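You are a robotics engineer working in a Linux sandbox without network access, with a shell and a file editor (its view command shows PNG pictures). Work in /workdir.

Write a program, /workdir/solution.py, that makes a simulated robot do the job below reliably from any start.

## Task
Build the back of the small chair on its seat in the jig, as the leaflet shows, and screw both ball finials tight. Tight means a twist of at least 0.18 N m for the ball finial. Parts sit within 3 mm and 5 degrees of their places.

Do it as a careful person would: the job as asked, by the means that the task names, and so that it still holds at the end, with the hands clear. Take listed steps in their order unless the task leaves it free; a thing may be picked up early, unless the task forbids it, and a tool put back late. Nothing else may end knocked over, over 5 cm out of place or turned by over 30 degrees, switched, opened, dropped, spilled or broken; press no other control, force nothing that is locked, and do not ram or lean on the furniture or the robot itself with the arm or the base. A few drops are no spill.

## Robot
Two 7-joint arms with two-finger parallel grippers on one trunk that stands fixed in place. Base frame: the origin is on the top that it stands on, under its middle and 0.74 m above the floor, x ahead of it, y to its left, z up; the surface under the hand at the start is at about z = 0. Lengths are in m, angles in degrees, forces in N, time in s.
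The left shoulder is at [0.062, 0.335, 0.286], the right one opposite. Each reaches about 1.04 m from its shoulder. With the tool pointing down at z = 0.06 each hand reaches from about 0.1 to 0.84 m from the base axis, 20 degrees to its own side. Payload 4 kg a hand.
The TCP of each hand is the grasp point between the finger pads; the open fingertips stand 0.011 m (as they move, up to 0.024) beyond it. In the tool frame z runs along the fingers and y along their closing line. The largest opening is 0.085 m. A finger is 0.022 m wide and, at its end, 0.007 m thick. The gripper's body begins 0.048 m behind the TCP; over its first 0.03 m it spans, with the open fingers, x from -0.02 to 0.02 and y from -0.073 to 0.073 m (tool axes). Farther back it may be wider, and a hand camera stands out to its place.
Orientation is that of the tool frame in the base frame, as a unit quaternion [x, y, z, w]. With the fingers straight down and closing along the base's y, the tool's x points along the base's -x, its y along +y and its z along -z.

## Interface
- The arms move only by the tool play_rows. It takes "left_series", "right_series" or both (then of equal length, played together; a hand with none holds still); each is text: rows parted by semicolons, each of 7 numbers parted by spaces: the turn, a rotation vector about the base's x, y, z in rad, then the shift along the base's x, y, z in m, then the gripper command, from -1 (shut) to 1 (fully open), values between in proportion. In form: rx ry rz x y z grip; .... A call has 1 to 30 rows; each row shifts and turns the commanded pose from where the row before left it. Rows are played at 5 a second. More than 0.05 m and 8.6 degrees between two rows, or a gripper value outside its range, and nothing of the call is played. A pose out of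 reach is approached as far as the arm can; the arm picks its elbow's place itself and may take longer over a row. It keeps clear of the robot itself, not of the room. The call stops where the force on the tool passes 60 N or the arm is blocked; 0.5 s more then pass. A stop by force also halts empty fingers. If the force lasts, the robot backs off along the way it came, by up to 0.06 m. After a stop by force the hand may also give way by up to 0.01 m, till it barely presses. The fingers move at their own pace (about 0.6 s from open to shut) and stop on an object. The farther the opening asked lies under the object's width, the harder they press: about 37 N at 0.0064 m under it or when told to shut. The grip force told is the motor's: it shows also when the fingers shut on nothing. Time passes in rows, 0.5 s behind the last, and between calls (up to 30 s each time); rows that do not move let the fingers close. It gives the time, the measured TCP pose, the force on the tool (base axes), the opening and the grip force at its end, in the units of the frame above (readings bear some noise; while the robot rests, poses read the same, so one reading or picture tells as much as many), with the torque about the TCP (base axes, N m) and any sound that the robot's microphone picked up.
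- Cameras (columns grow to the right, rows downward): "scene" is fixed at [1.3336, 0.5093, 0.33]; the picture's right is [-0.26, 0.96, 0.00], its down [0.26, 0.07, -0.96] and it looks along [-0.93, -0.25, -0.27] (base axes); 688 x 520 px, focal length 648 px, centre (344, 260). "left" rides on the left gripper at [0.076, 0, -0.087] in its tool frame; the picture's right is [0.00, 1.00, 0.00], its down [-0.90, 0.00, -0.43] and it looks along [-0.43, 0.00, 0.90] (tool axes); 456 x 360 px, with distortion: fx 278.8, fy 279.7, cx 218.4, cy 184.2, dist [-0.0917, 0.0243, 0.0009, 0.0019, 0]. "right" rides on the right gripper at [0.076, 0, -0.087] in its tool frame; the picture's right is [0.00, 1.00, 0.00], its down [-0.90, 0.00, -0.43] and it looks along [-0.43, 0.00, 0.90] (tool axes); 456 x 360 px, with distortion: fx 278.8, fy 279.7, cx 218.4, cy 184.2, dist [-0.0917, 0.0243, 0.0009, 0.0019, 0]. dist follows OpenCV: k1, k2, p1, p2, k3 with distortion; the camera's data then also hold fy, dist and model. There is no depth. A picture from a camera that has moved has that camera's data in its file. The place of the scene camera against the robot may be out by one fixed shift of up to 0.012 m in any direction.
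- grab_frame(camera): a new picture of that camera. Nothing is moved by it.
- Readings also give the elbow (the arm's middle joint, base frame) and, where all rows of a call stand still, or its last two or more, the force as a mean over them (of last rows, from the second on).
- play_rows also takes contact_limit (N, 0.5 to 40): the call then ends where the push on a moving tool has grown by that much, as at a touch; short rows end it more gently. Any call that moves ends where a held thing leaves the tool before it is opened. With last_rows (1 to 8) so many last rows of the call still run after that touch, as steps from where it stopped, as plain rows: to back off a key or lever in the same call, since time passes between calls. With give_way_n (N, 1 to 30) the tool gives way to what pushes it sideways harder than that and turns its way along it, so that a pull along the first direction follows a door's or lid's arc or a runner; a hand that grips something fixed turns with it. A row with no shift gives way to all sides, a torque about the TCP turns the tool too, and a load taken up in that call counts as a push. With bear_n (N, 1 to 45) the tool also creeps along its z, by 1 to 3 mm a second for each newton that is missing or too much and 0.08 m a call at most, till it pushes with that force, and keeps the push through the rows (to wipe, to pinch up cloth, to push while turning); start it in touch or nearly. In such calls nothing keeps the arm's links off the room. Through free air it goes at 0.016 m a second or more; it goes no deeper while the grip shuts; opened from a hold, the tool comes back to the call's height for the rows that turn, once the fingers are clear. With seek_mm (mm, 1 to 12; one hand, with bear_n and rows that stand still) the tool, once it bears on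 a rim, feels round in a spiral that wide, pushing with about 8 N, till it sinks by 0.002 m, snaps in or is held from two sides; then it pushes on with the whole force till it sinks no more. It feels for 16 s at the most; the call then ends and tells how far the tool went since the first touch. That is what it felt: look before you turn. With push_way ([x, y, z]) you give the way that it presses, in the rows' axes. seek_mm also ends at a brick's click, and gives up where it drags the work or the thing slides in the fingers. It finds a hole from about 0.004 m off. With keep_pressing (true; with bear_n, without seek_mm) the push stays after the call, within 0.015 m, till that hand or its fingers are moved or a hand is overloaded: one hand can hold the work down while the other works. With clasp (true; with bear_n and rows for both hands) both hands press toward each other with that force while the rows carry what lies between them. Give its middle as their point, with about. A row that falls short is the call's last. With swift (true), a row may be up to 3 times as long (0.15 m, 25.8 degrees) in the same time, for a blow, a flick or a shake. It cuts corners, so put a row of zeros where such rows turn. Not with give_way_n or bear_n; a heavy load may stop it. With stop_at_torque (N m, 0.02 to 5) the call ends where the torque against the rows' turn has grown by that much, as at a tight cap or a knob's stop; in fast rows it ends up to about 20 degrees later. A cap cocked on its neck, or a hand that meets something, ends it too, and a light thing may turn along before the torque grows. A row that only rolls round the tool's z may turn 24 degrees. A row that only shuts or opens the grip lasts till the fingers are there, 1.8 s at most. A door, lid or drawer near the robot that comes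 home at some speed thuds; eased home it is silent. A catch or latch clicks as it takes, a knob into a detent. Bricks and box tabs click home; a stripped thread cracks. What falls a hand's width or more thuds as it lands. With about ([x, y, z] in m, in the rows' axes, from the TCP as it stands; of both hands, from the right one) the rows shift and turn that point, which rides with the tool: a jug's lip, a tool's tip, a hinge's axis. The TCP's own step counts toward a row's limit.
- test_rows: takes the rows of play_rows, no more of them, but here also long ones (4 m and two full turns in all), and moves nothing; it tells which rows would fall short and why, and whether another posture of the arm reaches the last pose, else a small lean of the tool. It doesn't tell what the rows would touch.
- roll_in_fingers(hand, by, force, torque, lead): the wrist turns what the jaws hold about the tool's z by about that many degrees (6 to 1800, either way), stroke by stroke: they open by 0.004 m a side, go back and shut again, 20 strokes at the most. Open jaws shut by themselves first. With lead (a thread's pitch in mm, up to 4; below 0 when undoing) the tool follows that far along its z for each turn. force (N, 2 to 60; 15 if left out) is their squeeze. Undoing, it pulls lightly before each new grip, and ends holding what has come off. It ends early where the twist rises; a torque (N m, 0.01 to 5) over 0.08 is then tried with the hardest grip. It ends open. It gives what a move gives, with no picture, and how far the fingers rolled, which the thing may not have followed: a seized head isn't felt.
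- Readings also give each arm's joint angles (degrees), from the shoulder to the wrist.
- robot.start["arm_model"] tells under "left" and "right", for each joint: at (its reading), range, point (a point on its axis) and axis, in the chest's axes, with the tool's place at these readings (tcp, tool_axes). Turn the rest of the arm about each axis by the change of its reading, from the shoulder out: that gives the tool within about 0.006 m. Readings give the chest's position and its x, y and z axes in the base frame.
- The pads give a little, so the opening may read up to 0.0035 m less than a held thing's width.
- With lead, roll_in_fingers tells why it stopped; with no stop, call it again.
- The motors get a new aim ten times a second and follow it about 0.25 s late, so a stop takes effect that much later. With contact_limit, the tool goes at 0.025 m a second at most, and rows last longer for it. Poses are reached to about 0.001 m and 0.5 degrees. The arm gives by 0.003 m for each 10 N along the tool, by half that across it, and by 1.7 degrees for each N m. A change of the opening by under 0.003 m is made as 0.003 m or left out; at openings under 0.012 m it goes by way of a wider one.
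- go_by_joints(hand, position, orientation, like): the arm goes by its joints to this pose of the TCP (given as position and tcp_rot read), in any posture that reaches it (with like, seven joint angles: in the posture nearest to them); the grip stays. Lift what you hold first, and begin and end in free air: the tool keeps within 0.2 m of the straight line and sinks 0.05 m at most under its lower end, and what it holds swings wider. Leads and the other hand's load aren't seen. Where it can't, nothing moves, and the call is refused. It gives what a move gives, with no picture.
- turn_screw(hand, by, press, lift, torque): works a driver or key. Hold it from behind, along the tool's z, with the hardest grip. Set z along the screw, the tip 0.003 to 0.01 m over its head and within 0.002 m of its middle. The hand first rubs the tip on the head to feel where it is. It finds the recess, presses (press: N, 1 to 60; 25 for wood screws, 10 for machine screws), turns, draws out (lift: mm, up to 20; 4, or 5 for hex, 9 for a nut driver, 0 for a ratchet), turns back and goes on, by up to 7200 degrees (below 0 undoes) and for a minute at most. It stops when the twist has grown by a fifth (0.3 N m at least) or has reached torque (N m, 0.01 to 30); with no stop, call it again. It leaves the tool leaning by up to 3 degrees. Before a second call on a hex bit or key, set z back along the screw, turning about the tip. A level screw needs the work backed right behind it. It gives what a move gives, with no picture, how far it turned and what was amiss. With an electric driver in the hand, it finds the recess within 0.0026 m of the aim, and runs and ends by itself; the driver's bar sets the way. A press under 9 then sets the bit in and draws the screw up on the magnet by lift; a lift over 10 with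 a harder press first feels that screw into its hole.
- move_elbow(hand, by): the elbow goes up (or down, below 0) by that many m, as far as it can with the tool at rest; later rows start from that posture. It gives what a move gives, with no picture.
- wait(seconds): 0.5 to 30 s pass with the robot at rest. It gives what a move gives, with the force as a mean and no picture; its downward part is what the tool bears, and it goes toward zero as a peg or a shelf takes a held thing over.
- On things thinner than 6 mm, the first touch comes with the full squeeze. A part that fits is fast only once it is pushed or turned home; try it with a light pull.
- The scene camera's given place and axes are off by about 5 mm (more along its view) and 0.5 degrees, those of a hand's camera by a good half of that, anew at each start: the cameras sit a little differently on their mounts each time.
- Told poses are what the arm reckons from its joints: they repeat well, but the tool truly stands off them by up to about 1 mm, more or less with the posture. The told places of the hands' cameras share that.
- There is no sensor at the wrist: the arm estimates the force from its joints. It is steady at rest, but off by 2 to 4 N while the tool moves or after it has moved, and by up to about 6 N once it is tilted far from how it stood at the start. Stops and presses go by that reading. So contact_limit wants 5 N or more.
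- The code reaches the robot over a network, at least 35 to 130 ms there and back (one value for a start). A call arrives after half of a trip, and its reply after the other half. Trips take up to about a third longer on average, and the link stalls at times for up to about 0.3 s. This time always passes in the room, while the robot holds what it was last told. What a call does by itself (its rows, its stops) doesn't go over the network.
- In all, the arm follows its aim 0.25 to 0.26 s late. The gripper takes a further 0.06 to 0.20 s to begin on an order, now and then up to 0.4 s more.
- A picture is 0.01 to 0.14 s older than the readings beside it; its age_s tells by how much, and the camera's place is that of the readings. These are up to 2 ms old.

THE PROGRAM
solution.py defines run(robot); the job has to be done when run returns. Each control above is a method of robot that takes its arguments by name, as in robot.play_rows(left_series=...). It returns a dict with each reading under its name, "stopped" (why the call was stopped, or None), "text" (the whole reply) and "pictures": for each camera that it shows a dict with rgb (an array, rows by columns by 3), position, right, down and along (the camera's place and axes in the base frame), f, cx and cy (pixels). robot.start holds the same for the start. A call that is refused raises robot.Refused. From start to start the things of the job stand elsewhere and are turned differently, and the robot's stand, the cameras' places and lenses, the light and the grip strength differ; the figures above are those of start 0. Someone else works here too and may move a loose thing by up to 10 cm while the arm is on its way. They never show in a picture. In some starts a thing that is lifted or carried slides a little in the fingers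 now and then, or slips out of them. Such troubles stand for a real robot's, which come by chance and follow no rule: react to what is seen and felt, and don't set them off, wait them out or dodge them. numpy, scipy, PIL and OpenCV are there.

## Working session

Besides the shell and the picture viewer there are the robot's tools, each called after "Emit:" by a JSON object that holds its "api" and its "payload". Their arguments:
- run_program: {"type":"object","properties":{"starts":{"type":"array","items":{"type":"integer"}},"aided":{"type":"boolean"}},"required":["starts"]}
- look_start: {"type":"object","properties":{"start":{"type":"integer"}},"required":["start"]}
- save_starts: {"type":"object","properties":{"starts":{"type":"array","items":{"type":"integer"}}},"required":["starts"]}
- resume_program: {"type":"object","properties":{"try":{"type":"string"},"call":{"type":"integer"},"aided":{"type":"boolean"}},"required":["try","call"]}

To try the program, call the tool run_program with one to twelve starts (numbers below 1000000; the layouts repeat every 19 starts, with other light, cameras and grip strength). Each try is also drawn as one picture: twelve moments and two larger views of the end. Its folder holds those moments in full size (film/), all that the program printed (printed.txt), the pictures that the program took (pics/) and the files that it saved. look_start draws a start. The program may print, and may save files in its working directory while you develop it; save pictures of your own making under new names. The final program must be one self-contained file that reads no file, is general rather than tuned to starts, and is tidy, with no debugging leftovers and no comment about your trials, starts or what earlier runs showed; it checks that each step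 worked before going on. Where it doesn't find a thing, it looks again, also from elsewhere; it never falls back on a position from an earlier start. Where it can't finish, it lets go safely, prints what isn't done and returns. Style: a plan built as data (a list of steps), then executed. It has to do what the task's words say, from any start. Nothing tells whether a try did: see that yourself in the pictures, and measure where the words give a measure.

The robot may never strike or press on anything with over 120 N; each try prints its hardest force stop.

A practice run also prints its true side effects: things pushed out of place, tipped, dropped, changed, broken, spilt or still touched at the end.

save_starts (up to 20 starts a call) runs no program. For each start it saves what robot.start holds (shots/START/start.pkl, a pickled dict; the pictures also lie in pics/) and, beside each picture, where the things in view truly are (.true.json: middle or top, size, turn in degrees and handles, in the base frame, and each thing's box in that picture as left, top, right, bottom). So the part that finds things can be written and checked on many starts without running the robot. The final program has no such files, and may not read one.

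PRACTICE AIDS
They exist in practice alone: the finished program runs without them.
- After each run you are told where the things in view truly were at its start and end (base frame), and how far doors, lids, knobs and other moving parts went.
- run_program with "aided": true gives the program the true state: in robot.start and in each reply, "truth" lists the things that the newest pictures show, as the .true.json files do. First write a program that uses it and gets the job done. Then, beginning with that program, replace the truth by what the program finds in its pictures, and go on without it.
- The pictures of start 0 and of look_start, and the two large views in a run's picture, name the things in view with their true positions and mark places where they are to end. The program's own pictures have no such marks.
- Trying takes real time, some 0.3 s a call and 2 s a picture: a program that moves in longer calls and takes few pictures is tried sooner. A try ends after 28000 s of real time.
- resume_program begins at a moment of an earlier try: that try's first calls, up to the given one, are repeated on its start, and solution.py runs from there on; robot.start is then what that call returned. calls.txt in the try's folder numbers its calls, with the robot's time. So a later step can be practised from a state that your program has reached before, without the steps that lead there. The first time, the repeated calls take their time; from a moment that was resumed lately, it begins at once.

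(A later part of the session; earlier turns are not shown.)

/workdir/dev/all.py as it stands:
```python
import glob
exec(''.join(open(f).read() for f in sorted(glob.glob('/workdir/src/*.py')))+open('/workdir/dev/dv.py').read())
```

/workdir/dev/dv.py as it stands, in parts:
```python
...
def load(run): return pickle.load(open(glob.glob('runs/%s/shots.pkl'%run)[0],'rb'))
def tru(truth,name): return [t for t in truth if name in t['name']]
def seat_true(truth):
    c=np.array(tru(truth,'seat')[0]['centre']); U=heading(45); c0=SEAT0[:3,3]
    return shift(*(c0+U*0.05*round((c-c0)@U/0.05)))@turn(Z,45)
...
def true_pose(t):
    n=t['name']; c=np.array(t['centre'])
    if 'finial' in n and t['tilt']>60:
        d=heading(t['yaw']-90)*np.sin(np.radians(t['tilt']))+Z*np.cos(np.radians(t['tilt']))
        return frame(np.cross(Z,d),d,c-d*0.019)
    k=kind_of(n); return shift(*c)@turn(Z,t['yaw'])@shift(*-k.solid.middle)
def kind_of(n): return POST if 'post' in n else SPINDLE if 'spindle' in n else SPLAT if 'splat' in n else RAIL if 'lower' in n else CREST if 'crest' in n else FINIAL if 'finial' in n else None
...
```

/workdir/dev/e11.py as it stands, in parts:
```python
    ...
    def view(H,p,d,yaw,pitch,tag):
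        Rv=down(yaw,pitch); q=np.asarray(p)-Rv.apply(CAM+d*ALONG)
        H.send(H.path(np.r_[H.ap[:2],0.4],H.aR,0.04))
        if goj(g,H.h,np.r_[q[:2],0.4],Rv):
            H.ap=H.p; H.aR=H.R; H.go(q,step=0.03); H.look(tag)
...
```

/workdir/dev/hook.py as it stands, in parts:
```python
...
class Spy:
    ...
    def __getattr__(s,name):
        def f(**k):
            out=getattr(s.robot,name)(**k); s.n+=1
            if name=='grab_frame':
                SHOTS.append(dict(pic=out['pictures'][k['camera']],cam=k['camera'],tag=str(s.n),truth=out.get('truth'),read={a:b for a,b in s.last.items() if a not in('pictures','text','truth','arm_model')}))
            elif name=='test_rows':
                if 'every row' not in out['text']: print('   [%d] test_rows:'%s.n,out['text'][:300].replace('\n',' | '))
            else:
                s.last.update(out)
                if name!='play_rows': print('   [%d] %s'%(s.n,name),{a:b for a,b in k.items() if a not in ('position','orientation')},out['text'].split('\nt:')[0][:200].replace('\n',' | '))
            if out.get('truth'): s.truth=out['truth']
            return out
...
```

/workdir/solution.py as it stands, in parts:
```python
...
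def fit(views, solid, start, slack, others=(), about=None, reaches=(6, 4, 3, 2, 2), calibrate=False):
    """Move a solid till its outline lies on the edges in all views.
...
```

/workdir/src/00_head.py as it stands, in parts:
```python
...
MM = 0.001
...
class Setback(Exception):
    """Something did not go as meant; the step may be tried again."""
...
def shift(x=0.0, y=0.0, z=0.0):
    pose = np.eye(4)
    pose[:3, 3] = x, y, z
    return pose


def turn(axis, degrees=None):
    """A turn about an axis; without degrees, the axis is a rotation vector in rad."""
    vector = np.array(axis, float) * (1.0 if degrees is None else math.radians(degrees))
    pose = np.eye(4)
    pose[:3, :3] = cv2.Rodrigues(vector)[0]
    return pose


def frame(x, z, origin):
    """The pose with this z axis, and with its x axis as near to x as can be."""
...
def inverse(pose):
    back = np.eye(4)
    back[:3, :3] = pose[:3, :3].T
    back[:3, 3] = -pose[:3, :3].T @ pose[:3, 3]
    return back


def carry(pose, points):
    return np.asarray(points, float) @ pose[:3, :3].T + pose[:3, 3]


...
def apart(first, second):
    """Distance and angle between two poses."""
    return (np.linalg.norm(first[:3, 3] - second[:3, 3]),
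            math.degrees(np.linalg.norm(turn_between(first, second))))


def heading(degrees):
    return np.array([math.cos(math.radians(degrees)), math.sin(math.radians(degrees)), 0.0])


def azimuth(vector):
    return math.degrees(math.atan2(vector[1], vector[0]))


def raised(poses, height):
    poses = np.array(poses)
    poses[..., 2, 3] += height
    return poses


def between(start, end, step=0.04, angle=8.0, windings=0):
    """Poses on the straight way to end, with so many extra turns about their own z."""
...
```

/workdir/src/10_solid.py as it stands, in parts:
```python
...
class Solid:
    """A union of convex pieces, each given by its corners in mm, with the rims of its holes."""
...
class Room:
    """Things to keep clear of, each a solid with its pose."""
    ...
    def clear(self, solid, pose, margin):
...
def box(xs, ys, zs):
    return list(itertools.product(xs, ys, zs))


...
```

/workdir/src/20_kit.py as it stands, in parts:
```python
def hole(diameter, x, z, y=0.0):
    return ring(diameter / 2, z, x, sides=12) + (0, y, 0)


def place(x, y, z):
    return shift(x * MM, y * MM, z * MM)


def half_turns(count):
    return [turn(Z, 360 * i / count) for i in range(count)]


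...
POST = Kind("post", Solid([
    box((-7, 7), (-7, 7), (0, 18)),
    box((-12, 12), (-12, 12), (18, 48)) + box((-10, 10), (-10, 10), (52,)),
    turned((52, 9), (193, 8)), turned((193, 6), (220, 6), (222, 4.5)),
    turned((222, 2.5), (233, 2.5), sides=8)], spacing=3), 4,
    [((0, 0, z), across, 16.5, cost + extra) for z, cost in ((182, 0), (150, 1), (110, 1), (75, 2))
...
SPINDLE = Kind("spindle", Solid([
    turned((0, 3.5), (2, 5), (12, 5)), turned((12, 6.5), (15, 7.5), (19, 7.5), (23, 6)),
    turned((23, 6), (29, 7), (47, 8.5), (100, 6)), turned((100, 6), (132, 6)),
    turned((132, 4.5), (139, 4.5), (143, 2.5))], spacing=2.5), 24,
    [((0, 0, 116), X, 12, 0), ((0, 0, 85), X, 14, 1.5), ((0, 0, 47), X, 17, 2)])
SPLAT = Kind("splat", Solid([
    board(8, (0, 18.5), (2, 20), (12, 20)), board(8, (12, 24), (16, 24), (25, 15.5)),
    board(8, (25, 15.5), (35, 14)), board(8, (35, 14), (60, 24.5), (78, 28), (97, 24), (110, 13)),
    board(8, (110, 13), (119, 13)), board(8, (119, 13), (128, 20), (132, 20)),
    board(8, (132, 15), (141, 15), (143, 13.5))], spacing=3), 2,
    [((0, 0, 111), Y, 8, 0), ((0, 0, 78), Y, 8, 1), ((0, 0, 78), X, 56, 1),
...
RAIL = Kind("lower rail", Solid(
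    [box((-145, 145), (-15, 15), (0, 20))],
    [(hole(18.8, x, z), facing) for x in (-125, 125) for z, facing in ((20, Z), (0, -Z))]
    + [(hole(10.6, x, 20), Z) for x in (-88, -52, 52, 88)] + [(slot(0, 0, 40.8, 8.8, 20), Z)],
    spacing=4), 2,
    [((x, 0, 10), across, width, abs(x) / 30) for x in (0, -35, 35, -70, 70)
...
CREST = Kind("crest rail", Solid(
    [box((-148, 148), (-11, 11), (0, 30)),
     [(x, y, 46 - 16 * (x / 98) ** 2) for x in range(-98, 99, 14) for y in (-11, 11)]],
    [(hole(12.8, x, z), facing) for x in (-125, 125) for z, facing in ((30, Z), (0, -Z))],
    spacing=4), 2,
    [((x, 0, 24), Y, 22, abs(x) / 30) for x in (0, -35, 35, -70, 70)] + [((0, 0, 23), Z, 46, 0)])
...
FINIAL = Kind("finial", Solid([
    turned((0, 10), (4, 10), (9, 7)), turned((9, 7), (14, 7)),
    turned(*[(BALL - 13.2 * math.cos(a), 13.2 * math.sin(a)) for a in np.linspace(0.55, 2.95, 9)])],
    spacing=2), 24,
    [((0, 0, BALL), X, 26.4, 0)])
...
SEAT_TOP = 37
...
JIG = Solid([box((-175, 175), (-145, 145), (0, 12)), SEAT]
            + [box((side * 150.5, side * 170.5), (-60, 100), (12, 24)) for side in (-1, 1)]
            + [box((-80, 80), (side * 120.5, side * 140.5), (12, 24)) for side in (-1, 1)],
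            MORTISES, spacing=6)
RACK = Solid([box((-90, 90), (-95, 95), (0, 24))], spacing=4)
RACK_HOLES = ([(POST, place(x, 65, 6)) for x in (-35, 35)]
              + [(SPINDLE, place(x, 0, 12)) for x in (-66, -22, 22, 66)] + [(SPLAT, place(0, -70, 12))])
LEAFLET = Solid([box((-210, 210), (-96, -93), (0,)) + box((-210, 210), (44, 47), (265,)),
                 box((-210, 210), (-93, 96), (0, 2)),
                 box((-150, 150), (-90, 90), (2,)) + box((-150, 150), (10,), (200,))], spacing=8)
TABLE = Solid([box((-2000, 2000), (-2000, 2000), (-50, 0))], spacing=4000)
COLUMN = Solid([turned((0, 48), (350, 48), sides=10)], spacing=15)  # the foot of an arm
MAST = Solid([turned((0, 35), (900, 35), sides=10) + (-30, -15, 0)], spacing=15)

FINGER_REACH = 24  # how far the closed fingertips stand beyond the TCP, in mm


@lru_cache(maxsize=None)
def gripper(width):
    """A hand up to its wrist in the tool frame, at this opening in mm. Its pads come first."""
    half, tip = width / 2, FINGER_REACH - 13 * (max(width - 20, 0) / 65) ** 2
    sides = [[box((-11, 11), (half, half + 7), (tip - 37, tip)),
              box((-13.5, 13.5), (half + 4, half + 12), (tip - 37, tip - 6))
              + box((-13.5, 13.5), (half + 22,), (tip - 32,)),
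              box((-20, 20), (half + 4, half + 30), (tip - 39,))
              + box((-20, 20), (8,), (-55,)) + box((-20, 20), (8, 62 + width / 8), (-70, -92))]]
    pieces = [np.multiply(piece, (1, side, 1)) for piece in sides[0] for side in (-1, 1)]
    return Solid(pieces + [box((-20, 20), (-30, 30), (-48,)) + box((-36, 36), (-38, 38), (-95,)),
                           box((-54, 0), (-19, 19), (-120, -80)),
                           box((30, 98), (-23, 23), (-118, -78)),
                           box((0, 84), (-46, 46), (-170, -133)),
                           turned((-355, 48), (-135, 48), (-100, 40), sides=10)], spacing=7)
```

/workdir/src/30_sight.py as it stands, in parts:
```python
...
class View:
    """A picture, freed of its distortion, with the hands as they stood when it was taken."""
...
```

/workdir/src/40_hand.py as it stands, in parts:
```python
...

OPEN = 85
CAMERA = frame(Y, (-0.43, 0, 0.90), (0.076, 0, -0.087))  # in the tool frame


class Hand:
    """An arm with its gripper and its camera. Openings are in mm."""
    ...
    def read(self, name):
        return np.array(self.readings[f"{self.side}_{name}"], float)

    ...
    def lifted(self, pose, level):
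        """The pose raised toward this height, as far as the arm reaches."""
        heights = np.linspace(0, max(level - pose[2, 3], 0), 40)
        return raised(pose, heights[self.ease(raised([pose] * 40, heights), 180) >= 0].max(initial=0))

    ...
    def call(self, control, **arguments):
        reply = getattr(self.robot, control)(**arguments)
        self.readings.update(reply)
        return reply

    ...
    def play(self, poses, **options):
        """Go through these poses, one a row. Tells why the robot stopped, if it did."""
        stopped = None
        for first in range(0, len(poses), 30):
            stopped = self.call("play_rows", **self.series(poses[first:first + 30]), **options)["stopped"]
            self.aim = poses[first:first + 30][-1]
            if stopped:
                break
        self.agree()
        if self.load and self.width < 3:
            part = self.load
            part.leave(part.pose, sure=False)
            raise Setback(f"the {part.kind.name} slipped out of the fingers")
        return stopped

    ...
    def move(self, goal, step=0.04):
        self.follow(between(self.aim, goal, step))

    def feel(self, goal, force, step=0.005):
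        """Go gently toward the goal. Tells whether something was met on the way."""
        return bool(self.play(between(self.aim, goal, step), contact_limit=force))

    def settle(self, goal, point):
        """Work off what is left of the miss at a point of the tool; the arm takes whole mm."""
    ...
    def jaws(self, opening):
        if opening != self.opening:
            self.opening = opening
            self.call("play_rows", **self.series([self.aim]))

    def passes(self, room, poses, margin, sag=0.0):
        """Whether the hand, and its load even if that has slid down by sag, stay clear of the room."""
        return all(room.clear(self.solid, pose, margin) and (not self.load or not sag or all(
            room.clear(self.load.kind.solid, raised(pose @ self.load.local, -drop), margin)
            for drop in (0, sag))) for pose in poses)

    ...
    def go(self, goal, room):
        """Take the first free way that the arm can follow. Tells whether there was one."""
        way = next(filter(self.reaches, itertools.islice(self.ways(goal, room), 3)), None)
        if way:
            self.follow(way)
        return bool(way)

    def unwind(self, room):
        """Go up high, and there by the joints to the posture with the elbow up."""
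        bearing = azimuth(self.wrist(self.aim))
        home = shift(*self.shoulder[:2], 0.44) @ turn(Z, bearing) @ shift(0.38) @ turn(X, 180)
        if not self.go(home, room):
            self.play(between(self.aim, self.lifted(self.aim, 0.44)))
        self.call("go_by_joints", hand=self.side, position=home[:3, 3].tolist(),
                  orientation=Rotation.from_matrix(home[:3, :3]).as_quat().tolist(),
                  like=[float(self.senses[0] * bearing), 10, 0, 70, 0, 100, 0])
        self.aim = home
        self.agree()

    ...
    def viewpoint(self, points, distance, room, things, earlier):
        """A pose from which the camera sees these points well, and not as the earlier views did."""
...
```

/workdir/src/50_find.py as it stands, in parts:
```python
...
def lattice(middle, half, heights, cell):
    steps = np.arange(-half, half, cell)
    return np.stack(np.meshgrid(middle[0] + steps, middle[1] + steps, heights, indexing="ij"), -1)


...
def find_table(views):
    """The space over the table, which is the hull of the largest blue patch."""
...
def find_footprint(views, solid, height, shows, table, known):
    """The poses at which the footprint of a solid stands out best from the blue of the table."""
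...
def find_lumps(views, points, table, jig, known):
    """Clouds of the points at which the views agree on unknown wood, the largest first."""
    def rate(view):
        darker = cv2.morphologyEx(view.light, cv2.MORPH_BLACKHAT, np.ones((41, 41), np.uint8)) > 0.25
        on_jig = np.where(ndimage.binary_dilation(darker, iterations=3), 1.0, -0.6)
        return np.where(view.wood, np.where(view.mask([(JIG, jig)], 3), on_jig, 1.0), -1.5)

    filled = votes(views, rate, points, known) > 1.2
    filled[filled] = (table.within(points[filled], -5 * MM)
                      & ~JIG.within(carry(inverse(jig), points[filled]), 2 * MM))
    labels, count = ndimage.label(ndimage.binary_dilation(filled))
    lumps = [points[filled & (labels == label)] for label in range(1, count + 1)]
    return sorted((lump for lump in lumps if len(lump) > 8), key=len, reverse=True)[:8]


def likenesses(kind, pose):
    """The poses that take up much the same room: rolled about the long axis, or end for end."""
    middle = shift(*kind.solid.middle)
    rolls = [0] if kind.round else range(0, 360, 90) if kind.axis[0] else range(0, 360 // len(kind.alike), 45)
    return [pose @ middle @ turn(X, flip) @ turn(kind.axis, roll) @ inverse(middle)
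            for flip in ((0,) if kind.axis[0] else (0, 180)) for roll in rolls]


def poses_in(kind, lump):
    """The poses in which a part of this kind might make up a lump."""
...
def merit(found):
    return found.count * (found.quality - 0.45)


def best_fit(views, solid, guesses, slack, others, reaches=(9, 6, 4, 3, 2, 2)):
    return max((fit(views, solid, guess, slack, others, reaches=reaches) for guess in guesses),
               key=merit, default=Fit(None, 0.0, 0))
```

View /tmp/m.png

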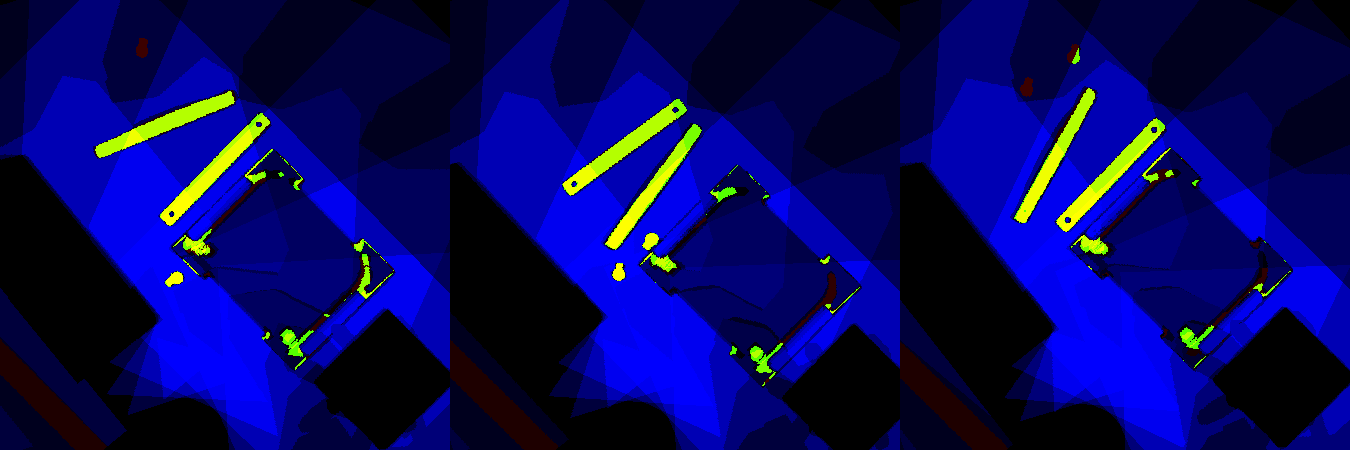

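```bash
cd /workdir && python3 - <<'EOF'
s=open('/workdir/src/20_kit.py').read()
s=s.replace('''FINGER_REACH = 24  # how far the closed fingertips stand beyond the TCP, in mm

''','''UNKNOWN = Solid([box((-2000, 2000), (-2000, 2000), (0, 270))], spacing=4000)  # before the first look


def fingertip(width):
    """How far the fingertips stand beyond the TCP at this opening, both in mm."""
    return 24 - 13 * (max(width - 20, 0) / 65) ** 2

''').replace("FINGER_REACH - 13 * (max(width - 20, 0) / 65) ** 2","fingertip(width)")
s=s.replace('''    sides = [[box((-11, 11), (half, half + 7), (tip - 37, tip)),
              box((-13.5, 13.5), (half + 4, half + 12), (tip - 37, tip - 6))
              + box((-13.5, 13.5), (half + 22,), (tip - 32,)),
              box((-20, 20), (half + 4, half + 30), (tip - 39,))
              + box((-20, 20), (8,), (-55,)) + box((-20, 20), (8, 62 + width / 8), (-70, -92))]]
    pieces = [np.multiply(piece, (1, side, 1)) for piece in sides[0] for side in (-1, 1)]
''','''    finger = [box((-11, 11), (half, half + 7), (tip - 37, tip)),
              box((-13.5, 13.5), (half + 4, half + 12), (tip - 37, tip - 6))
              + box((-13.5, 13.5), (half + 22,), (tip - 32,)),
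              box((-20, 20), (half + 4, half + 30), (tip - 39,))
              + box((-20, 20), (8,), (-55,)) + box((-20, 20), (8, 62 + width / 8), (-70, -92))]
    pieces = [np.multiply(piece, (1, side, 1)) for piece in finger for side in (-1, 1)]
''').replace(" Its pads come first.","")
s=s.replace('''spacing=15)

UNKNOWN''','''spacing=15)
UNKNOWN''')
open('/workdir/src/20_kit.py','w').write(s)
s=open('/workdir/src/50_find.py').read()
s=s.replace("points[filled]), 2 * MM))","points[filled]), 4 * MM))")
s=s.replace('''def best_fit(views, solid, guesses, slack, others, reaches=(9, 6, 4, 3, 2, 2)):
    return max((fit(views, solid, guess, slack, others, reaches=reaches) for guess in guesses),''','''def best_fit(views, solid, guesses, slack, others, about=None, reaches=(9, 6, 4, 3, 2, 2)):
    return max((fit(views, solid, guess, slack, others, about, reaches) for guess in guesses),''')
open('/workdir/src/50_find.py','w').write(s)
EOF
cat > src/60_grasp.py <<'EOF'
# --------------------------------------------------------------------------------- grasps

HOVER = 0.045  # how far over its grasp a hand stops for a last look

# Where on the pads a part is taken (tool x and z, in mm), and the cost of that.
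PAD_SPOTS = [(0, 12, 0), (0, 17, 0.4), (-4, 16, 0.5), (4, 16, 0.5), (0, 20, 1), (-7, 20, 1.5), (7, 20, 1.5),
             (0, 21.5, 2), (-9, 22, 2.5), (9, 22, 2.5)]

Grasp = namedtuple("Grasp", "pose width cost")  # the tool's pose in the part's frame
Hold = namedtuple("Hold", "cost grasp pose opening lead")  # a grasp as it is used on a part at this pose


@lru_cache(maxsize=None)
def grasps(kind):
    found = []
    for grip, side, tilt in itertools.product(kind.grips, (1, -1), range(0, 360, 15)):
        along = carry(turn(grip.across, tilt), np.cross(grip.across, kind.axis))
        pose = frame(np.cross(side * grip.across, along), along, np.multiply(grip.point, MM))
        found += [Grasp(pose @ place(-x, 0, -z), round(grip.width), grip.cost + cost) for x, z, cost in PAD_SPOTS]
    return found


@lru_cache(maxsize=None)
def closes(kind, index):
    """Whether the pads alone touch the part in this grasp."""
    grasp = grasps(kind)[index]
    return Room([(kind.solid, shift())]).clear(gripper(grasp.width + 3), grasp.pose, 0)


class Stand:
    """The ways in which a hand, coming straight down, can hold a part at this pose.

    lead tells how far the part has to be lifted from there to be free.
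    """

    def __init__(self, hand, kind, pose, things, lead=0.0):
        self.kind, self.lead = kind, lead
        self.room = Room([*things, (kind.solid, pose)])
        self.poses = pose @ np.array(kind.alike)
        self.tools = self.poses[:, None] @ np.array([grasp.pose for grasp in grasps(kind)])
        tilt = np.degrees(np.arccos(np.clip(-self.tools[..., 2, 2], -1, 1)))
        lean = np.degrees(np.arcsin(np.clip(np.abs(self.tools[..., 2, 1]), 0, 1)))
        fair = (tilt < 62) & (lean < 25)
        ease = np.minimum(*(hand.ease(raised(self.tools[fair], height)) for height in (0, lead + HOVER)))
        self.costs = np.full(tilt.shape, np.inf)
        self.costs[fair] = np.where(ease > 0, np.clip(1 - ease / 25, 0, 1), np.inf)
        self.costs += (tilt / 30) ** 2 + (lean / 8) ** 2 + [grasp.cost / 2 for grasp in grasps(kind)]
        self.holds = {}

    def free(self, tool, width, opening, margin):
        shut = tool @ place(0, 0, fingertip(width) - fingertip(opening))
        return all(self.room.clear(gripper(opening), pose, margin) for pose in
                   [shut] + [raised(tool, height) for height in (0.012, 0.025, 0.05, 0.08, 0.12, 0.16, 0.2)])

    def hold(self, index):
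        """The best use of a grasp here, or None."""
        if index not in self.holds:
            grasp, best = grasps(self.kind)[index], None
            for which in np.argsort(self.costs[:, index]):
                cost, tool = self.costs[which, index], self.tools[which, index]
                if cost >= (best.cost if best else np.inf) or not closes(self.kind, index):
                    break
                wide, narrow = min(grasp.width + 22, OPEN), grasp.width + 9
                if not self.free(tool, grasp.width, narrow, 1.4 * MM):
                    continue
                roomy = self.free(tool, grasp.width, wide, 1.4 * MM)
                cost += 2 - roomy - (roomy and self.room.clear(gripper(wide), raised(tool, 6 * MM), 6 * MM))
                if not best or cost < best.cost:
                    best = Hold(cost, grasp, self.poses[which], wide if roomy else narrow, self.lead)
            self.holds[index] = best
        return self.holds[index]

    def ranked(self):
        """The holds that can be had here, the likeliest first."""
        bounds = self.costs.min(0)
        return filter(None, map(self.hold, np.argsort(bounds)[:np.isfinite(bounds).sum()]))


Route = namedtuple("Route", "cost take give")
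NO_ROUTE = Route(np.inf, None, None)


def route(start, goal, limit=np.inf):
    """The best grasp that serves at both stands, if it costs less than limit."""
    bounds, best = start.costs.min(0) + goal.costs.min(0), NO_ROUTE
    for index in np.argsort(bounds):
        if bounds[index] >= min(best.cost, limit):
            break
        take = start.hold(index)
        give = take and goal.hold(index)
        if give and take.cost + give.cost < min(best.cost, limit):
            best = Route(take.cost + give.cost, take, give)
    return best


def laid_flat(kind, pose):
    """The turn in which a part lies on the long side that is lowest now."""
    sides = [sign * axis for axis in np.eye(3) for sign in (1, -1) if not axis @ kind.axis]
    up = max(sides, key=lambda side: pose[2, :3] @ side)
    return inverse(frame(kind.axis, up, (0, 0, 0)))


def meetings(giver, taker, first, second, spots):
    """Poses of a part at which both hands hold it in these grasps from above, the easiest first."""
    slant = inverse(frame(X + Y, -(first.pose[:3, 2] + second.pose[:3, 2]), (0, 0, 0)))
    poses = np.array([shift(*spot) @ yaw @ slant for spot in spots for yaw in half_turns(24)])
    ease = np.min([hand.ease(poses @ grasp.pose @ shift(z=-back)) for back in (0, 0.07)
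                   for hand, grasp in ((giver, first), (taker, second))], axis=0)
    return poses[np.argsort(-ease)[:np.count_nonzero(ease > 5)]]


EOF
cat > src/70_cell.py <<'EOF'
# ------------------------------------------------------------------------------- the work

class Part:
    """A part, at rest or in a hand. local is its pose in the tool frame while it is held."""

    def __init__(self, kind, pose, lead=0.0):
        self.kind, self.hand, self.built = kind, None, False
        self.leave(pose, lead, sure=lead > 0)

    @property
    def pose(self):
        return self.hand.pose @ self.local if self.hand else self.rest

    def join(self, hand, local):
        self.hand, self.local, hand.load = hand, local, self

    def leave(self, pose, lead=0.0, sure=False):
        """It rests here now, so deep in a hole or over a post; if that isn't sure, it is looked at."""
        if self.kind.round and abs(pose[2, 2]) < 0.95:
            pose = frame(np.cross(Z, pose[:3, 2]), pose[:3, 2], pose[:3, 3])
        if self.hand:
            self.hand.load = None
        self.hand, self.rest, self.lead, self.sure, self.lost_at = None, pose, lead, sure, None

    def lose(self):
        spot = carry(self.pose, self.kind.solid.middle)
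        self.leave(self.rest, self.lead)
        self.lost_at = spot

    def off(self, goal):
        """How far it is from a goal: sideways and upward (at its worst ends), and in angle."""
        ends = self.kind.solid.middle + np.outer((-0.5, 0.5), self.kind.size * self.kind.axis)
        goal = min(goal @ np.array(self.kind.alike), key=lambda pose: apart(pose, self.pose)[1])
        miss = carry(self.pose, ends) - carry(goal, ends)
        angle = math.degrees(math.acos(min(self.pose[2, 2], 1))) if self.kind.round else apart(goal, self.pose)[1]
        return np.linalg.norm(miss.mean(0)[:2]), miss[np.argmax(np.abs(miss[:, 2])), 2], angle

    def sits(self, goal, proud=0.0):
        sideways, upward, angle = self.off(goal)
        return sideways < 2.8 * MM and -2.5 * MM < upward < 2.2 * MM + proud and angle < (8 if proud else 4.5)


class Cell:
    """The robot and what it knows of its table."""

    def __init__(self, robot):
        self.robot, readings = robot, dict(robot.start)
        self.hands = self.left, self.right = [Hand(robot, readings, side) for side in ("left", "right")]
        self.body = [(TABLE, shift()), (MAST, shift()), *((COLUMN, shift(*hand.shoulder[:2])) for hand in self.hands)]
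        self.fixtures, self.parts, self.unknown = [], [], [(UNKNOWN, shift())]
        self.table = self.jig = self.rack = self.lookout = self.taken = None
        self.wayside = shift(*self.right.shoulder[:2] + (0.34, -0.12), 0.4) @ turn(Z, -20) @ turn(X, 180)

    def things(self, *without):
        return [*self.body, *self.fixtures, *((part.kind.solid, part.pose) for part in self.parts
                                              if part not in without and part.lost_at is None)]

    def room(self, hand):
        other = self.right if hand is self.left else self.left
        return Room([*self.things(hand.load), *self.unknown, (other.solid, other.pose)])

    def travel(self, hand, goal):
        distance, angle = apart(hand.pose, goal)
        if distance > 2 * MM or angle > 1:
            hand.travel(goal, self.room(hand))

    # ------------------------------------------------------------------------ looking

    def look(self, hand):
        picture = self.robot.grab_frame(camera=hand.side)["pictures"][hand.side]
        return View(picture, hand.mount, [(each.solid, each.pose) for each in self.hands])

    def look_round(self, hand, points, distance, count, *without):
        views = []
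        for _ in range(count):
            self.travel(hand, hand.viewpoint(points, distance, self.room(hand), self.things(*without), views))
            views.append(self.look(hand))
        return views

    def scan(self):
        """Pictures of all that the left arm reaches: straight down from an inner arc, then from an outer."""
        self.travel(self.right, self.wayside)
        foot = self.left.shoulder * (1, 1, 0)
        eyes = [frame(heading(bearing), -Z, foot + 0.48 * heading(bearing) + 0.54 * Z)
                for bearing in range(-88, 40, 21)]
        eyes += [frame(heading(bearing - 90), 0.18 * heading(bearing) - Z, foot + 0.76 * heading(bearing) + 0.46 * Z)
                 for bearing in (24, 6, -12)]
        views = []
        for eye in eyes:
            self.travel(self.left, eye @ inverse(CAMERA))
            views.append(self.look(self.left))
        return views

    def survey(self):
        """Find the jig, the rack, the leaflet and the parts, and learn how the cameras sit."""
        self.fixtures, self.parts, self.unknown = [], [], [(UNKNOWN, shift())]
        views = self.scan()
        self.table = find_table(views)
        guesses = find_footprint(views, JIG, 0.02, lambda view: view.wood, self.table, [])
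        jig = best_fit(views, JIG, guesses, (10, 10, 0, 0, 0, 3), []).pose
        views += self.look_round(self.left, carry(jig, JIG.corners) + 0.03 * Z, 0.42, 4)
        jig = fit(views, JIG, jig, (5, 5, 0, 0, 0, 1), calibrate=True, reaches=(9, 6, 4, 3, 2, 2, 2))
        if jig.quality < 0.55:
            raise Setback("the jig with the seat is not to be seen")
        self.jig = jig.pose
        self.fixtures.append((JIG, self.jig))
        self.find_rack(views)
        guesses = find_footprint(views, LEAFLET, 0.0, lambda view: ~view.blue, self.table, self.things())
        guesses = [guess @ shift(x) for guess in guesses[::2] for x in np.linspace(-0.05, 0.05, 5)]
        self.fixtures.append((LEAFLET, best_fit(views, LEAFLET, guesses, (20, 20, 0, 0, 0, 5), self.things()).pose))
        points = lattice(self.table.middle, max(self.table.high - self.table.middle), (0.008, 0.016), 4 * MM)
        for kind in (RAIL, CREST, FINIAL, FINIAL):
            found = self.search(views, points, kind, [])
            self.parts.append(Part(kind, found[0].pose if found else self.jig))
            if not found:
                self.parts[-1].lose()
        self.unknown = []
        self.post_lookout()

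    def find_rack(self, views):
        def stocked(rack):
            return sum(merit(fit(views, kind.solid, rack @ pose, (1, 1, 0, 0, 0, 0), reaches=(3,)))
                       for kind, pose in RACK_HOLES)

        guesses = find_footprint(views, RACK, 0.024, lambda view: ~view.wood & ~view.blue, self.table, self.fixtures)
        found = max((fit(views, RACK, guess, (10, 10, 0, 0, 0, 3)) for guess in guesses),
                    key=lambda each: stocked(each.pose))
        self.parts = [Part(kind, found.pose @ pose, RACK.high[2] - pose[2, 3]) for kind, pose in RACK_HOLES]
        found = fit(views, RACK, found.pose, (2, 2, 0, 0, 0, 1), self.things())
        if found.quality < 0.55:
            raise Setback("the rack is not to be seen")
        self.rack = found.pose
        self.fixtures.append((RACK, self.rack))
        for part, (_, pose) in zip(self.parts, RACK_HOLES):
            part.rest = self.rack @ pose

    def post_lookout(self):
        """Find the right hand a place from which it sees the chair's back, and learn how its camera sits."""
        room, views = Room(self.things()), []
        for aside in (0, 10, -10, 20, -20, 30, -30, 40, -40, 50, -50):
            ahead = self.jig[:3, :3] @ heading(90 + aside)
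            eye = frame(np.cross(ahead, Z), ahead - 0.36 * Z, carry(self.jig, (0, 0.095, 0.28)) - 0.38 * ahead)
            self.lookout = eye @ inverse(CAMERA)
            if self.right.ease(self.lookout) > 5 and self.right.passes(room, [self.lookout], 0.03):
                break
        else:
            raise Setback("the right hand has no place to watch from")
        self.travel(self.left, self.left.lifted(shift(*carry(self.jig, (0.3, 0.15, 0.36))) @ self.left.home(), 0.4))
        views = self.look_round(self.right, carry(self.jig, JIG.corners) + 0.03 * Z, 0.36, 2)
        self.travel(self.right, self.lookout)
        views.append(self.look(self.right))
        found = fit(views, JIG, self.jig, [0] * 6, self.things()[:0], calibrate=True, reaches=(9, 6, 4, 3, 2, 2, 2))
        if found.quality < 0.5:
            raise Setback("the right camera does not see the jig")

    def search(self, views, points, kind, guesses):
        """Fits of a part of this kind to the guesses and to unknown wood, the best first."""
        known = [thing for thing in self.things() if thing[0] not in (TABLE, JIG, RACK)]
        lumps = find_lumps(views, points, self.table, self.jig, known)
        found = [best_fit(views, kind.solid, poses, [10] * 6, self.things())
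                 for poses in [[guess] for guess in guesses] + [poses_in(kind, lump) for lump in lumps]]
        return sorted((each for each in found if each.quality > 0.55 and merit(each) > 15), key=merit, reverse=True)

    def confirm(self, part):
        """Look closely at where a part is thought to be. Tells whether it is there."""
        kind, solid = part.kind, part.kind.solid
        points = carry(part.pose, solid.skin[::len(solid.skin) // 40])
        views = self.look_round(self.left, points, 0.17 + 0.4 * kind.size.max(), 3, part)
        found = best_fit(views, solid, likenesses(kind, part.pose), [6] * 3 + [10] * 3, self.things(part))
        if found.quality < 0.62 or found.count < 0.6 * kind.size.max() / solid.spacing:
            part.lose()
            return False
        part.leave(found.pose, sure=True)
        return True

    def locate(self, part, goal):
        """Find a part: where it was, then round the spot where it was lost, then all over the table."""
        self.travel(self.right, self.wayside)
        if part.lost_at is None and self.confirm(part):
            return
        spot, guesses = part.lost_at * (1, 1, 0) + 0.03 * Z, [part.rest, goal]
        around = spot + 0.13 * np.array([heading(bearing) for bearing in range(0, 360, 30)])
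        for look, points in (
                (lambda: self.look_round(self.left, around, 0.4, 4),
                 lattice(spot, 0.3, np.arange(0.004, 0.15, 0.004), 4 * MM)),
                (self.scan, lattice(self.table.middle, max(self.table.high - self.table.middle),
                                    np.arange(0.005, 0.06, 0.005), 5 * MM))):
            for found in self.search(look(), points, part.kind, guesses)[:2]:
                part.leave(found.pose)
                if self.confirm(part):
                    return
        part.lost_at = spot
        raise Setback(f"the {part.kind.name} is nowhere to be seen")

    def watch(self, part):
        """See with both cameras how a part sits in the fingers; it may have slid down."""
        tool = part.hand.pose
        down = tool[:3, :3] @ (-tool[2, :3] * (1, 0, 1))
        guesses = [shift(*down * slide * MM) @ part.pose for slide in (0, -5, 5, 10, 15, 20)]
        found = best_fit([self.look(hand) for hand in self.hands], part.kind.solid, guesses, (4, 0, 4, 0, 3, 0),
                         self.things(part), tool @ place(0, 0, 12), (6, 4, 3, 2, 2))
        if found.quality > 0.5:
            part.local = inverse(tool) @ found.pose

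    def inspect(self, part, goal, proud=0.0):
        """Tells whether a part sits at its goal; the close look has the last word."""
        self.travel(self.right, self.lookout)
        guesses = [raised(goal, height * MM) for height in (0, 5, 10)]
        found = best_fit([self.look(self.right), self.look(self.left)], part.kind.solid, guesses,
                         (0.5, 0.5, 4, 0.5, 0.5, 0.5), self.things(part), reaches=(4, 3, 2, 2))
        if found.quality > 0.55:
            part.leave(found.pose)
            if part.sits(goal, proud):
                return True
        self.locate(part, goal)
        return part.sits(goal, proud)

    # ----------------------------------------------------------------------- handling

    def withdraw(self, hand):
        """Go straight up till the fingers are free to open, and open them."""
        room = self.room(hand)
        for height in np.arange(0.04, 0.3, 0.02):
            high = hand.lifted(hand.aim, hand.aim[2, 3] + height)
            if room.clear(gripper(OPEN), high, 15 * MM):
                break
        hand.move(high, 0.015)
        hand.jaws(OPEN)

    def shut_on(self, hand, part, hold):
        """Close the fingers on a part. They centre and align it, but for what lies in the pads' plane."""
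        miss = inverse(hand.pose) @ hold.pose @ hold.grasp.pose
        hand.jaws(0)
        if not -5 < hand.width - hold.grasp.width < 4:
            hand.jaws(hold.opening)
            raise Setback(f"the fingers did not close on the {part.kind.name} as they should")
        return shift(miss[0, 3], 0, miss[2, 3]) @ turn(Y * miss[0, 2]) @ inverse(hold.grasp.pose)

    def reach_for(self, hand, part, hold):
        """Bring the open fingers round a part, after a last look that it is still there."""
        hand.jaws(hold.opening)
        self.travel(hand, raised(hold.pose @ hold.grasp.pose, HOVER))
        part.sure = False
        found = fit([self.look(hand)], part.kind.solid, hold.pose, (1, 1, 0.3, 0.3, 0.3, 0.3), self.things(part))
        if found.count > 15 and (found.quality < 0.4 or apart(found.pose, hold.pose)[0] > 3.5 * MM):
            raise Setback(f"the {part.kind.name} is no longer where it was")
        tool = hold.pose @ hold.grasp.pose
        hand.settle(raised(tool, HOVER), 12 * MM * Z)
        hand.feel(raised(hand.aim, tool[2, 3] - hand.pose[2, 3]), 8)
        if hand.pose[2, 3] - tool[2, 3] > 3 * MM:
            raise Setback(f"the fingers met something over the {part.kind.name}")

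    def pick(self, hand, part, hold):
        self.reach_for(hand, part, hold)
        part.join(hand, self.shut_on(hand, part, hold))
        self.taken = hold
        hand.move(raised(hand.aim, hold.lead + 0.02), 0.008)

    def put(self, hand, part, hold):
        """Set a held part down, or push it home, and let it go."""
        def tool_at(height):
            return raised(hold.pose, height) @ inverse(part.local)

        self.travel(hand, hand.lifted(tool_at(hold.lead), tool_at(hold.lead + 0.035)[2, 3]))
        for attempt in range(4):
            self.watch(part)
            if attempt % 2 == 0:
                hand.feel(tool_at(hold.lead + 5 * MM), 8, 0.01)
                hand.settle(tool_at(hold.lead + 5 * MM), part.local[:3, 3])
            else:
                hand.seek(12)
            hand.feel(raised(hand.aim, hold.pose[2, 3] - part.pose[2, 3] - 8 * MM), 10 if hold.lead else 6, 0.004)
            self.watch(part)
            if not hold.lead or part.off(hold.pose)[1] < 2 * MM:
                break
        else:
            raise Setback(f"the {part.kind.name} does not go in")
        part.leave(hold.pose, hold.lead)
        hand.jaws(hold.opening)
        self.withdraw(hand)

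    def stopovers(self, part):
        """Stands at which a part can be set down for a new grasp: its holes in the rack, then the seat."""
        things, kind = self.things(part), part.kind
        room = Room([thing for thing in things if thing[0] is not RACK])
        holes = [Stand(self.left, kind, self.rack @ pose, things, RACK.high[2] - pose[2, 3])
                 for other, pose in RACK_HOLES if other is kind and room.clear(kind.solid, self.rack @ pose, 2 * MM)]
        return holes, [Stand(self.left, kind, pose, things) for pose in self.on_seat(part, laid_flat(kind, part.pose))]

    def on_seat(self, part, lying):
        """The poses in which a part, turned like this, can lie clear on the front of the seat."""
        solid, room = part.kind.solid, Room(self.things(part))
        lying = lying @ shift(*-solid.middle)
        lying = raised(lying, SEAT_TOP * MM - carry(lying, solid.corners)[:, 2].min())
        poses = [self.jig @ place(0, -40, 0) @ yaw @ lying for yaw in half_turns(12)]
        return [pose for pose in poses if room.clear(solid, raised(pose, 0.012), 0.01)
                and np.abs(carry(inverse(self.jig) @ pose, solid.corners)[:, 1]).max() < 0.13]

    def roll_over(self, part, start):
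        """Turn a fallen rail by a quarter toward upright: the right hand takes it over and sets it down."""
        kind, (giver, taker) = part.kind, self.hands
        lying = turn(X, 90) if part.pose[2, 2] < -0.7 else shift()
        rests = [Stand(taker, kind, pose, self.things(part)) for pose in self.on_seat(part, lying)]
        gives = sorted((hold for rest in rests for hold in itertools.islice(rest.ranked(), 40)), key=lambda hold: hold.cost)
        room, spots = Room(self.things(part)), [carry(self.jig, (0, -0.1, z)) for z in (0.17, 0.25)]
        for take, give in itertools.product(itertools.islice(start.ranked(), 12), gives):
            first, second = take.grasp, give.grasp
            if abs(first.pose[:3, 2] @ second.pose[:3, 2]) > 0.3 or not all(
                    Room([(gripper(first.width + 30), first.pose @ shift(z=-away))]).clear(
                        gripper(OPEN), second.pose @ shift(z=-back), 8 * MM)
                    for away, back in ((0, 0), (0, 0.03), (0, 0.06), (0.03, 0), (0.06, 0))):
                continue
            for pose in meetings(giver, taker, first, second, spots):
                if room.clear(kind.solid, pose, 0.04) and all(
                        room.clear(gripper(OPEN), pose @ grasp.pose, 0.02) for grasp in (first, second)):
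                    return self.hand_over(part, take, pose, give)
        raise Setback(f"there is no way to turn the {kind.name} over")

    def hand_over(self, part, take, meeting, give):
        giver, taker = self.hands
        self.pick(giver, part, take)
        self.travel(giver, meeting @ take.grasp.pose)
        self.travel(taker, meeting @ give.grasp.pose @ shift(z=-0.07))
        self.watch(part)
        taker.move(part.pose @ give.grasp.pose @ shift(z=-0.045))
        if taker.feel(part.pose @ give.grasp.pose, 8):
            raise Setback(f"the right hand met the {part.kind.name} too early")
        local = self.shut_on(taker, part, give._replace(pose=part.pose, opening=OPEN))
        giver.load = None
        part.join(taker, local)
        self.taken = give
        giver.jaws(min(take.grasp.width + 30, OPEN))
        giver.move(giver.aim @ shift(z=-0.07), 0.015)
        giver.jaws(OPEN)
        self.stand_back()
        self.put(taker, part, give)

    def stand_back(self):
        self.travel(self.left, self.left.home(azimuth(carry(self.jig, (0.35, 0.1, 0)) - self.left.shoulder)))

    def bring(self, part, goal, lead):
        """Take a part to its goal, or, where no grasp serves at both ends, a step nearer."""
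        kind, things = part.kind, self.things(part)
        start = Stand(self.left, kind, part.pose, [*things, (self.right.solid, self.right.pose)], part.lead)
        end = Stand(self.left, kind, goal, [*things, (self.right.solid, self.lookout)], lead)
        way = route(start, end)
        direct = way.cost < np.inf
        if not direct and kind.axis[0] and part.pose[2, 2] < 0.7:
            self.travel(self.right, self.wayside)
            self.roll_over(part, start)
            return False
        if not direct:
            holes, spots = self.stopovers(part)
            least = np.inf
            for stop in holes + spots:
                first = route(start, stop, least)
                onward = min(route(stop, stand, least - first.cost).cost + extra
                             for stand, extra in [(end, 0)] + [(hole, 10) for hole in holes if hole is not stop])
                if first.cost + onward < least:
                    way, least = first, first.cost + onward
        if not way.take:
            part.sure = False
            raise Setback(f"there is no way to grasp the {kind.name}")
        self.pick(self.left, part, way.take)
        self.travel(self.right, self.lookout if direct else self.wayside)
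        self.put(self.left, part, way.give)
        return direct

    def set_in(self, part, goal, lead, thread=0.0):
        """Get a part to sit at its goal, or by its thread's length over it."""
        for _ in range(5):
            if not part.sure:
                self.locate(part, goal)
                if part.sits(goal, thread):
                    return
                part.lead = max(lead + thread - part.off(goal)[1], 0) if part.off(goal)[0] < 0.02 else part.lead
            if self.bring(part, raised(goal, thread), lead) and self.inspect(part, goal, thread):
                return
        raise Setback(f"the {part.kind.name} does not come to sit in its place")

    # -------------------------------------------------------------------------- steps

    def next_part(self, kind):
        return next(part for part in self.parts if part.kind is kind and not part.built)

    def build(self, kind, spot, lead):
        part, goal = self.next_part(kind), self.jig @ place(*spot)
        self.set_in(part, goal, lead * MM)
        part.leave(goal, sure=True)
        part.built = True

    def screw_on(self, kind, spot, lead, thread):
        part, goal, hand = self.next_part(kind), self.jig @ place(*spot), self.left
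        self.set_in(part, goal, lead * MM, thread * MM)
        upright = raised(goal, np.clip(part.off(goal)[1], 0, thread * MM))
        hold = next(Stand(hand, kind, upright, self.things(part)).ranked(), None)
        if not hold:
            raise Setback(f"the {kind.name} is out of reach")
        self.reach_for(hand, part, hold)
        twist = hand.screw(hold.opening)
        self.withdraw(hand)
        if not self.inspect(part, goal) or twist < TIGHT:
            raise Setback(f"the {kind.name} is not tight")
        print(f"twist {twist:.2f} N m")
        part.leave(goal, sure=True)
        part.built = True

    def let_go(self):
        """Empty the hands safely: what they hold goes back to where it came from, or down till it touches."""
        for hand in self.hands:
            part = hand.load
            try:
                if part:
                    self.put(hand, part, self.taken)
            except (Setback, self.robot.Refused):
                if hand.load:
                    part.lose()
                    hand.feel(raised(hand.aim, -0.3), 8)
                    hand.jaws(round(hand.width) + 10)
            if hand.opening < OPEN:
                self.withdraw(hand)


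EOF
cat > src/80_plan.py <<'EOF'
# ------------------------------------------------------------------------------- the plan

Step = namedtuple("Step", "title action arguments")

# A part's spot is that of its foot in the jig's frame; then comes how far it slides home. All in mm.
PLAN = [
    Step("find the jig and the parts", Cell.survey, ()),
    Step("first post", Cell.build, (POST, (125, 95, 19), 18)),
    Step("second post", Cell.build, (POST, (-125, 95, 19), 18)),
    Step("lower rail", Cell.build, (RAIL, (0, 95, 71), 181)),
    Step("first spindle", Cell.build, (SPINDLE, (88, 95, 79), 12)),
    Step("second spindle", Cell.build, (SPINDLE, (-88, 95, 79), 12)),
    Step("third spindle", Cell.build, (SPINDLE, (52, 95, 79), 12)),
    Step("fourth spindle", Cell.build, (SPINDLE, (-52, 95, 79), 12)),
    Step("splat", Cell.build, (SPLAT, (0, 95, 79), 12)),
    Step("crest rail", Cell.build, (CREST, (0, 95, 212), 40)),
    Step("first finial", Cell.screw_on, (FINIAL, (125, 95, 242), 4, 6)),
    Step("second finial", Cell.screw_on, (FINIAL, (-125, 95, 242), 4, 6)),
]
ATTEMPTS = 6


def carry_out(cell, step):
    for _ in range(ATTEMPTS):
        try:
            cell.let_go()
            step.action(cell, *step.arguments)
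            print(f"done: {step.title}")
            return True
        except (Setback, cell.robot.Refused) as setback:
            print(f"{step.title}: {setback}")
    return False


def run(robot):
    cell = Cell(robot)
    left_over = list(itertools.dropwhile(lambda step: carry_out(cell, step), PLAN))
    if left_over:
        print("not done:", ", ".join(step.title for step in left_over))
    try:
        cell.let_go()
        cell.travel(cell.right, cell.wayside)
    except (Setback, robot.Refused) as setback:
        print(f"clearing the hands: {setback}")
EOF
python3 - <<'EOF'
s=open('/workdir/src/40_hand.py').read()
s=s.replace('''            part = self.load
            part.leave(part.pose, sure=False)
            raise Setback(f"the {part.kind.name} slipped out of the fingers")
''','''            name = self.load.kind.name
            self.load.lose()
            raise Setback(f"the {name} slipped out of the fingers")
''')
s=s.replace('''    def unwind(self, room):''','''    def home(self, bearing):
        return shift(*self.shoulder[:2], 0.44) @ turn(Z, bearing) @ shift(0.38) @ turn(X, 180)

    def unwind(self, room):''').replace('''        home = shift(*self.shoulder[:2], 0.44) @ turn(Z, bearing) @ shift(0.38) @ turn(X, 180)
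''','''        home = self.home(bearing)
''')
s=s.replace('''    def passes(''','''    def seek(self, force):
        """Bear down on what is met, and feel round for the hole."""
        self.play([self.aim] * 2, bear_n=force, seek_mm=4, push_way=[0, 0, -1])

    def twist(self):
        """The mean torque that the tool feels about its z."""
        return np.mean([self.call("wait", seconds=0.5)[f"{self.side}_ft_torque"] for _ in range(4)], axis=0) @ self.aim[:3, 2]

    def screw(self, opening):
        """Roll what stands between the fingers tight. Tells the twist that it then bears."""
        for _ in range(6):
            reply = self.call("roll_in_fingers", hand=self.side, by=1800, force=15, lead=PITCH, torque=FIRM)
            self.aim = self.pose
            if reply["stopped"]:
                break
        self.jaws(0)
        self.play(between(self.aim, self.aim @ turn(Z, 40), angle=1.5), stop_at_torque=FIRM)
        twisted = self.twist()
        self.jaws(opening)
        return abs(twisted - self.twist())

    def passes(''')
s=s.replace('''OPEN = 85
''','''OPEN = 85
PITCH = 1.0  # of the studs' thread, in mm
TIGHT, FIRM = 0.18, 0.3  # the twist that a finial has to bear, and the one that is aimed at, in N m
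''')
open('/workdir/src/40_hand.py','w').write(s)
s=open('/workdir/src/70_cell.py').read()
s=s.replace("        self.travel(self.left, self.left.lifted(shift(*carry(self.jig, (0.3, 0.15, 0.36))) @ self.left.home(), 0.4))\n","        self.stand_back()\n")
s=s.replace("room, views = Room(self.things()), []","room = Room(self.things())").replace("self.things()[:0], ","")
open('/workdir/src/70_cell.py','w').write(s)
EOF
cat > /tmp/t3.py <<'EOF'
exec(open('dev/all.py').read())
import json,sys
class Fake:
    class Refused(Exception): pass
    def __init__(s,st): s.start=st
def cell_for(i):
    st=pickle.load(open(f'shots/{i}/start.pkl','rb'))
    TR={}
    for f in glob.glob(f'shots/{i}/**/*.true.json',recursive=True):
        j=json.load(open(f)); j=j if isinstance(j,list) else j.get('things',j)
        for t in j: TR[(t['name'],tuple(t['centre']))]=t
    TR=list(TR.values()); c=Cell(Fake(st)); 
    p=min((np.array(t['centre']) for t in tru(TR,'post')),key=lambda c:c[0])
    c.jig=seat_true([dict(name='seat',centre=p+carry(turn(Z,45),(0.35,-0.09,0)))]); c.rack=c.jig@place(-315,25,0)
    lf=tru(TR,'leaflet')[0]; c.fixtures=[(JIG,c.jig),(RACK,c.rack),(LEAFLET,shift(*lf['centre'][:2])@turn(Z,lf['yaw']))]
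    c.parts=[Part(k,c.rack@p,RACK.high[2]-p[2,3]) for k,p in RACK_HOLES]+[Part(kind_of(t['name']),true_pose(t)) for t in TR if kind_of(t['name']) in (RAIL,CREST,FINIAL)]
    c.unknown=[]; room=Room(c.things())
    for aside in (0, 10, -10, 20, -20, 30, -30, 40, -40, 50, -50):
        ahead = c.jig[:3, :3] @ heading(90 + aside)
        eye = frame(np.cross(ahead, Z), ahead - 0.36 * Z, carry(c.jig, (0, 0.095, 0.28)) - 0.38 * ahead)
        c.lookout = eye @ inverse(CAMERA)
        if c.right.ease(c.lookout) > 5 and c.right.passes(room, [c.lookout], 0.03): break
    else: aside=None
    c.aside=aside
    return c
def desc(h):
    T=h.pose@h.grasp.pose; return 't%.0f c%.1f'%(np.degrees(np.arccos(-T[2,2].clip(-1,1))),h.cost)
if __name__=='__main__':
  for i in eval(sys.argv[1]):
    c=cell_for(i); out=[]; t0=time.time()
    for step in PLAN[1:]:
        kind,spot,lead=step.arguments[:3]; goal=c.jig@place(*spot)
        try: part=c.next_part(kind)
        except StopIteration: out.append('missing'); continue
        th=c.things(part)
        start=Stand(c.left,kind,part.pose,th+[(gripper(85),c.lookout)]*(part.lead>0),part.lead); end=Stand(c.left,kind,raised(goal,0.006*(kind is FINIAL)),th+[(gripper(85),c.lookout)],lead*MM)
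        w=route(start,end)
        if w.take: 
            if w.cost>0.01: out.append('%s(%s>%s)'%(kind.name[:4],desc(w.take),desc(w.give)))
        else:
            holes,spots=c.stopovers(part); r=[route(start,s).cost+route(s,end).cost for s in holes+spots]
            out.append('%s VIA %.1f'%(kind.name,min(r)))
        part.leave(goal); part.built=True
    print(i,c.aside,*out,'%.0fs'%(time.time()-t0))
EOF
python3 /tmp/t3.py "range(19)"
```

```text
Traceback (most recent call last):
  File "/tmp/t3.py", line 36, in <module>
    start=Stand(c.left,kind,part.pose,th+[(gripper(85),c.lookout)]*(part.lead>0),part.lead); end=Stand(c.left,kind,raised(goal,0.006*(kind is FINIAL)),th+[(gripper(85),c.lookout)],lead*MM)
                                         ~~~~~~~~~~~~~~~~~~~~~~~~~^^~~~~~~~~~~~~
TypeError: can't multiply sequence by non-int of type 'numpy.bool'
```

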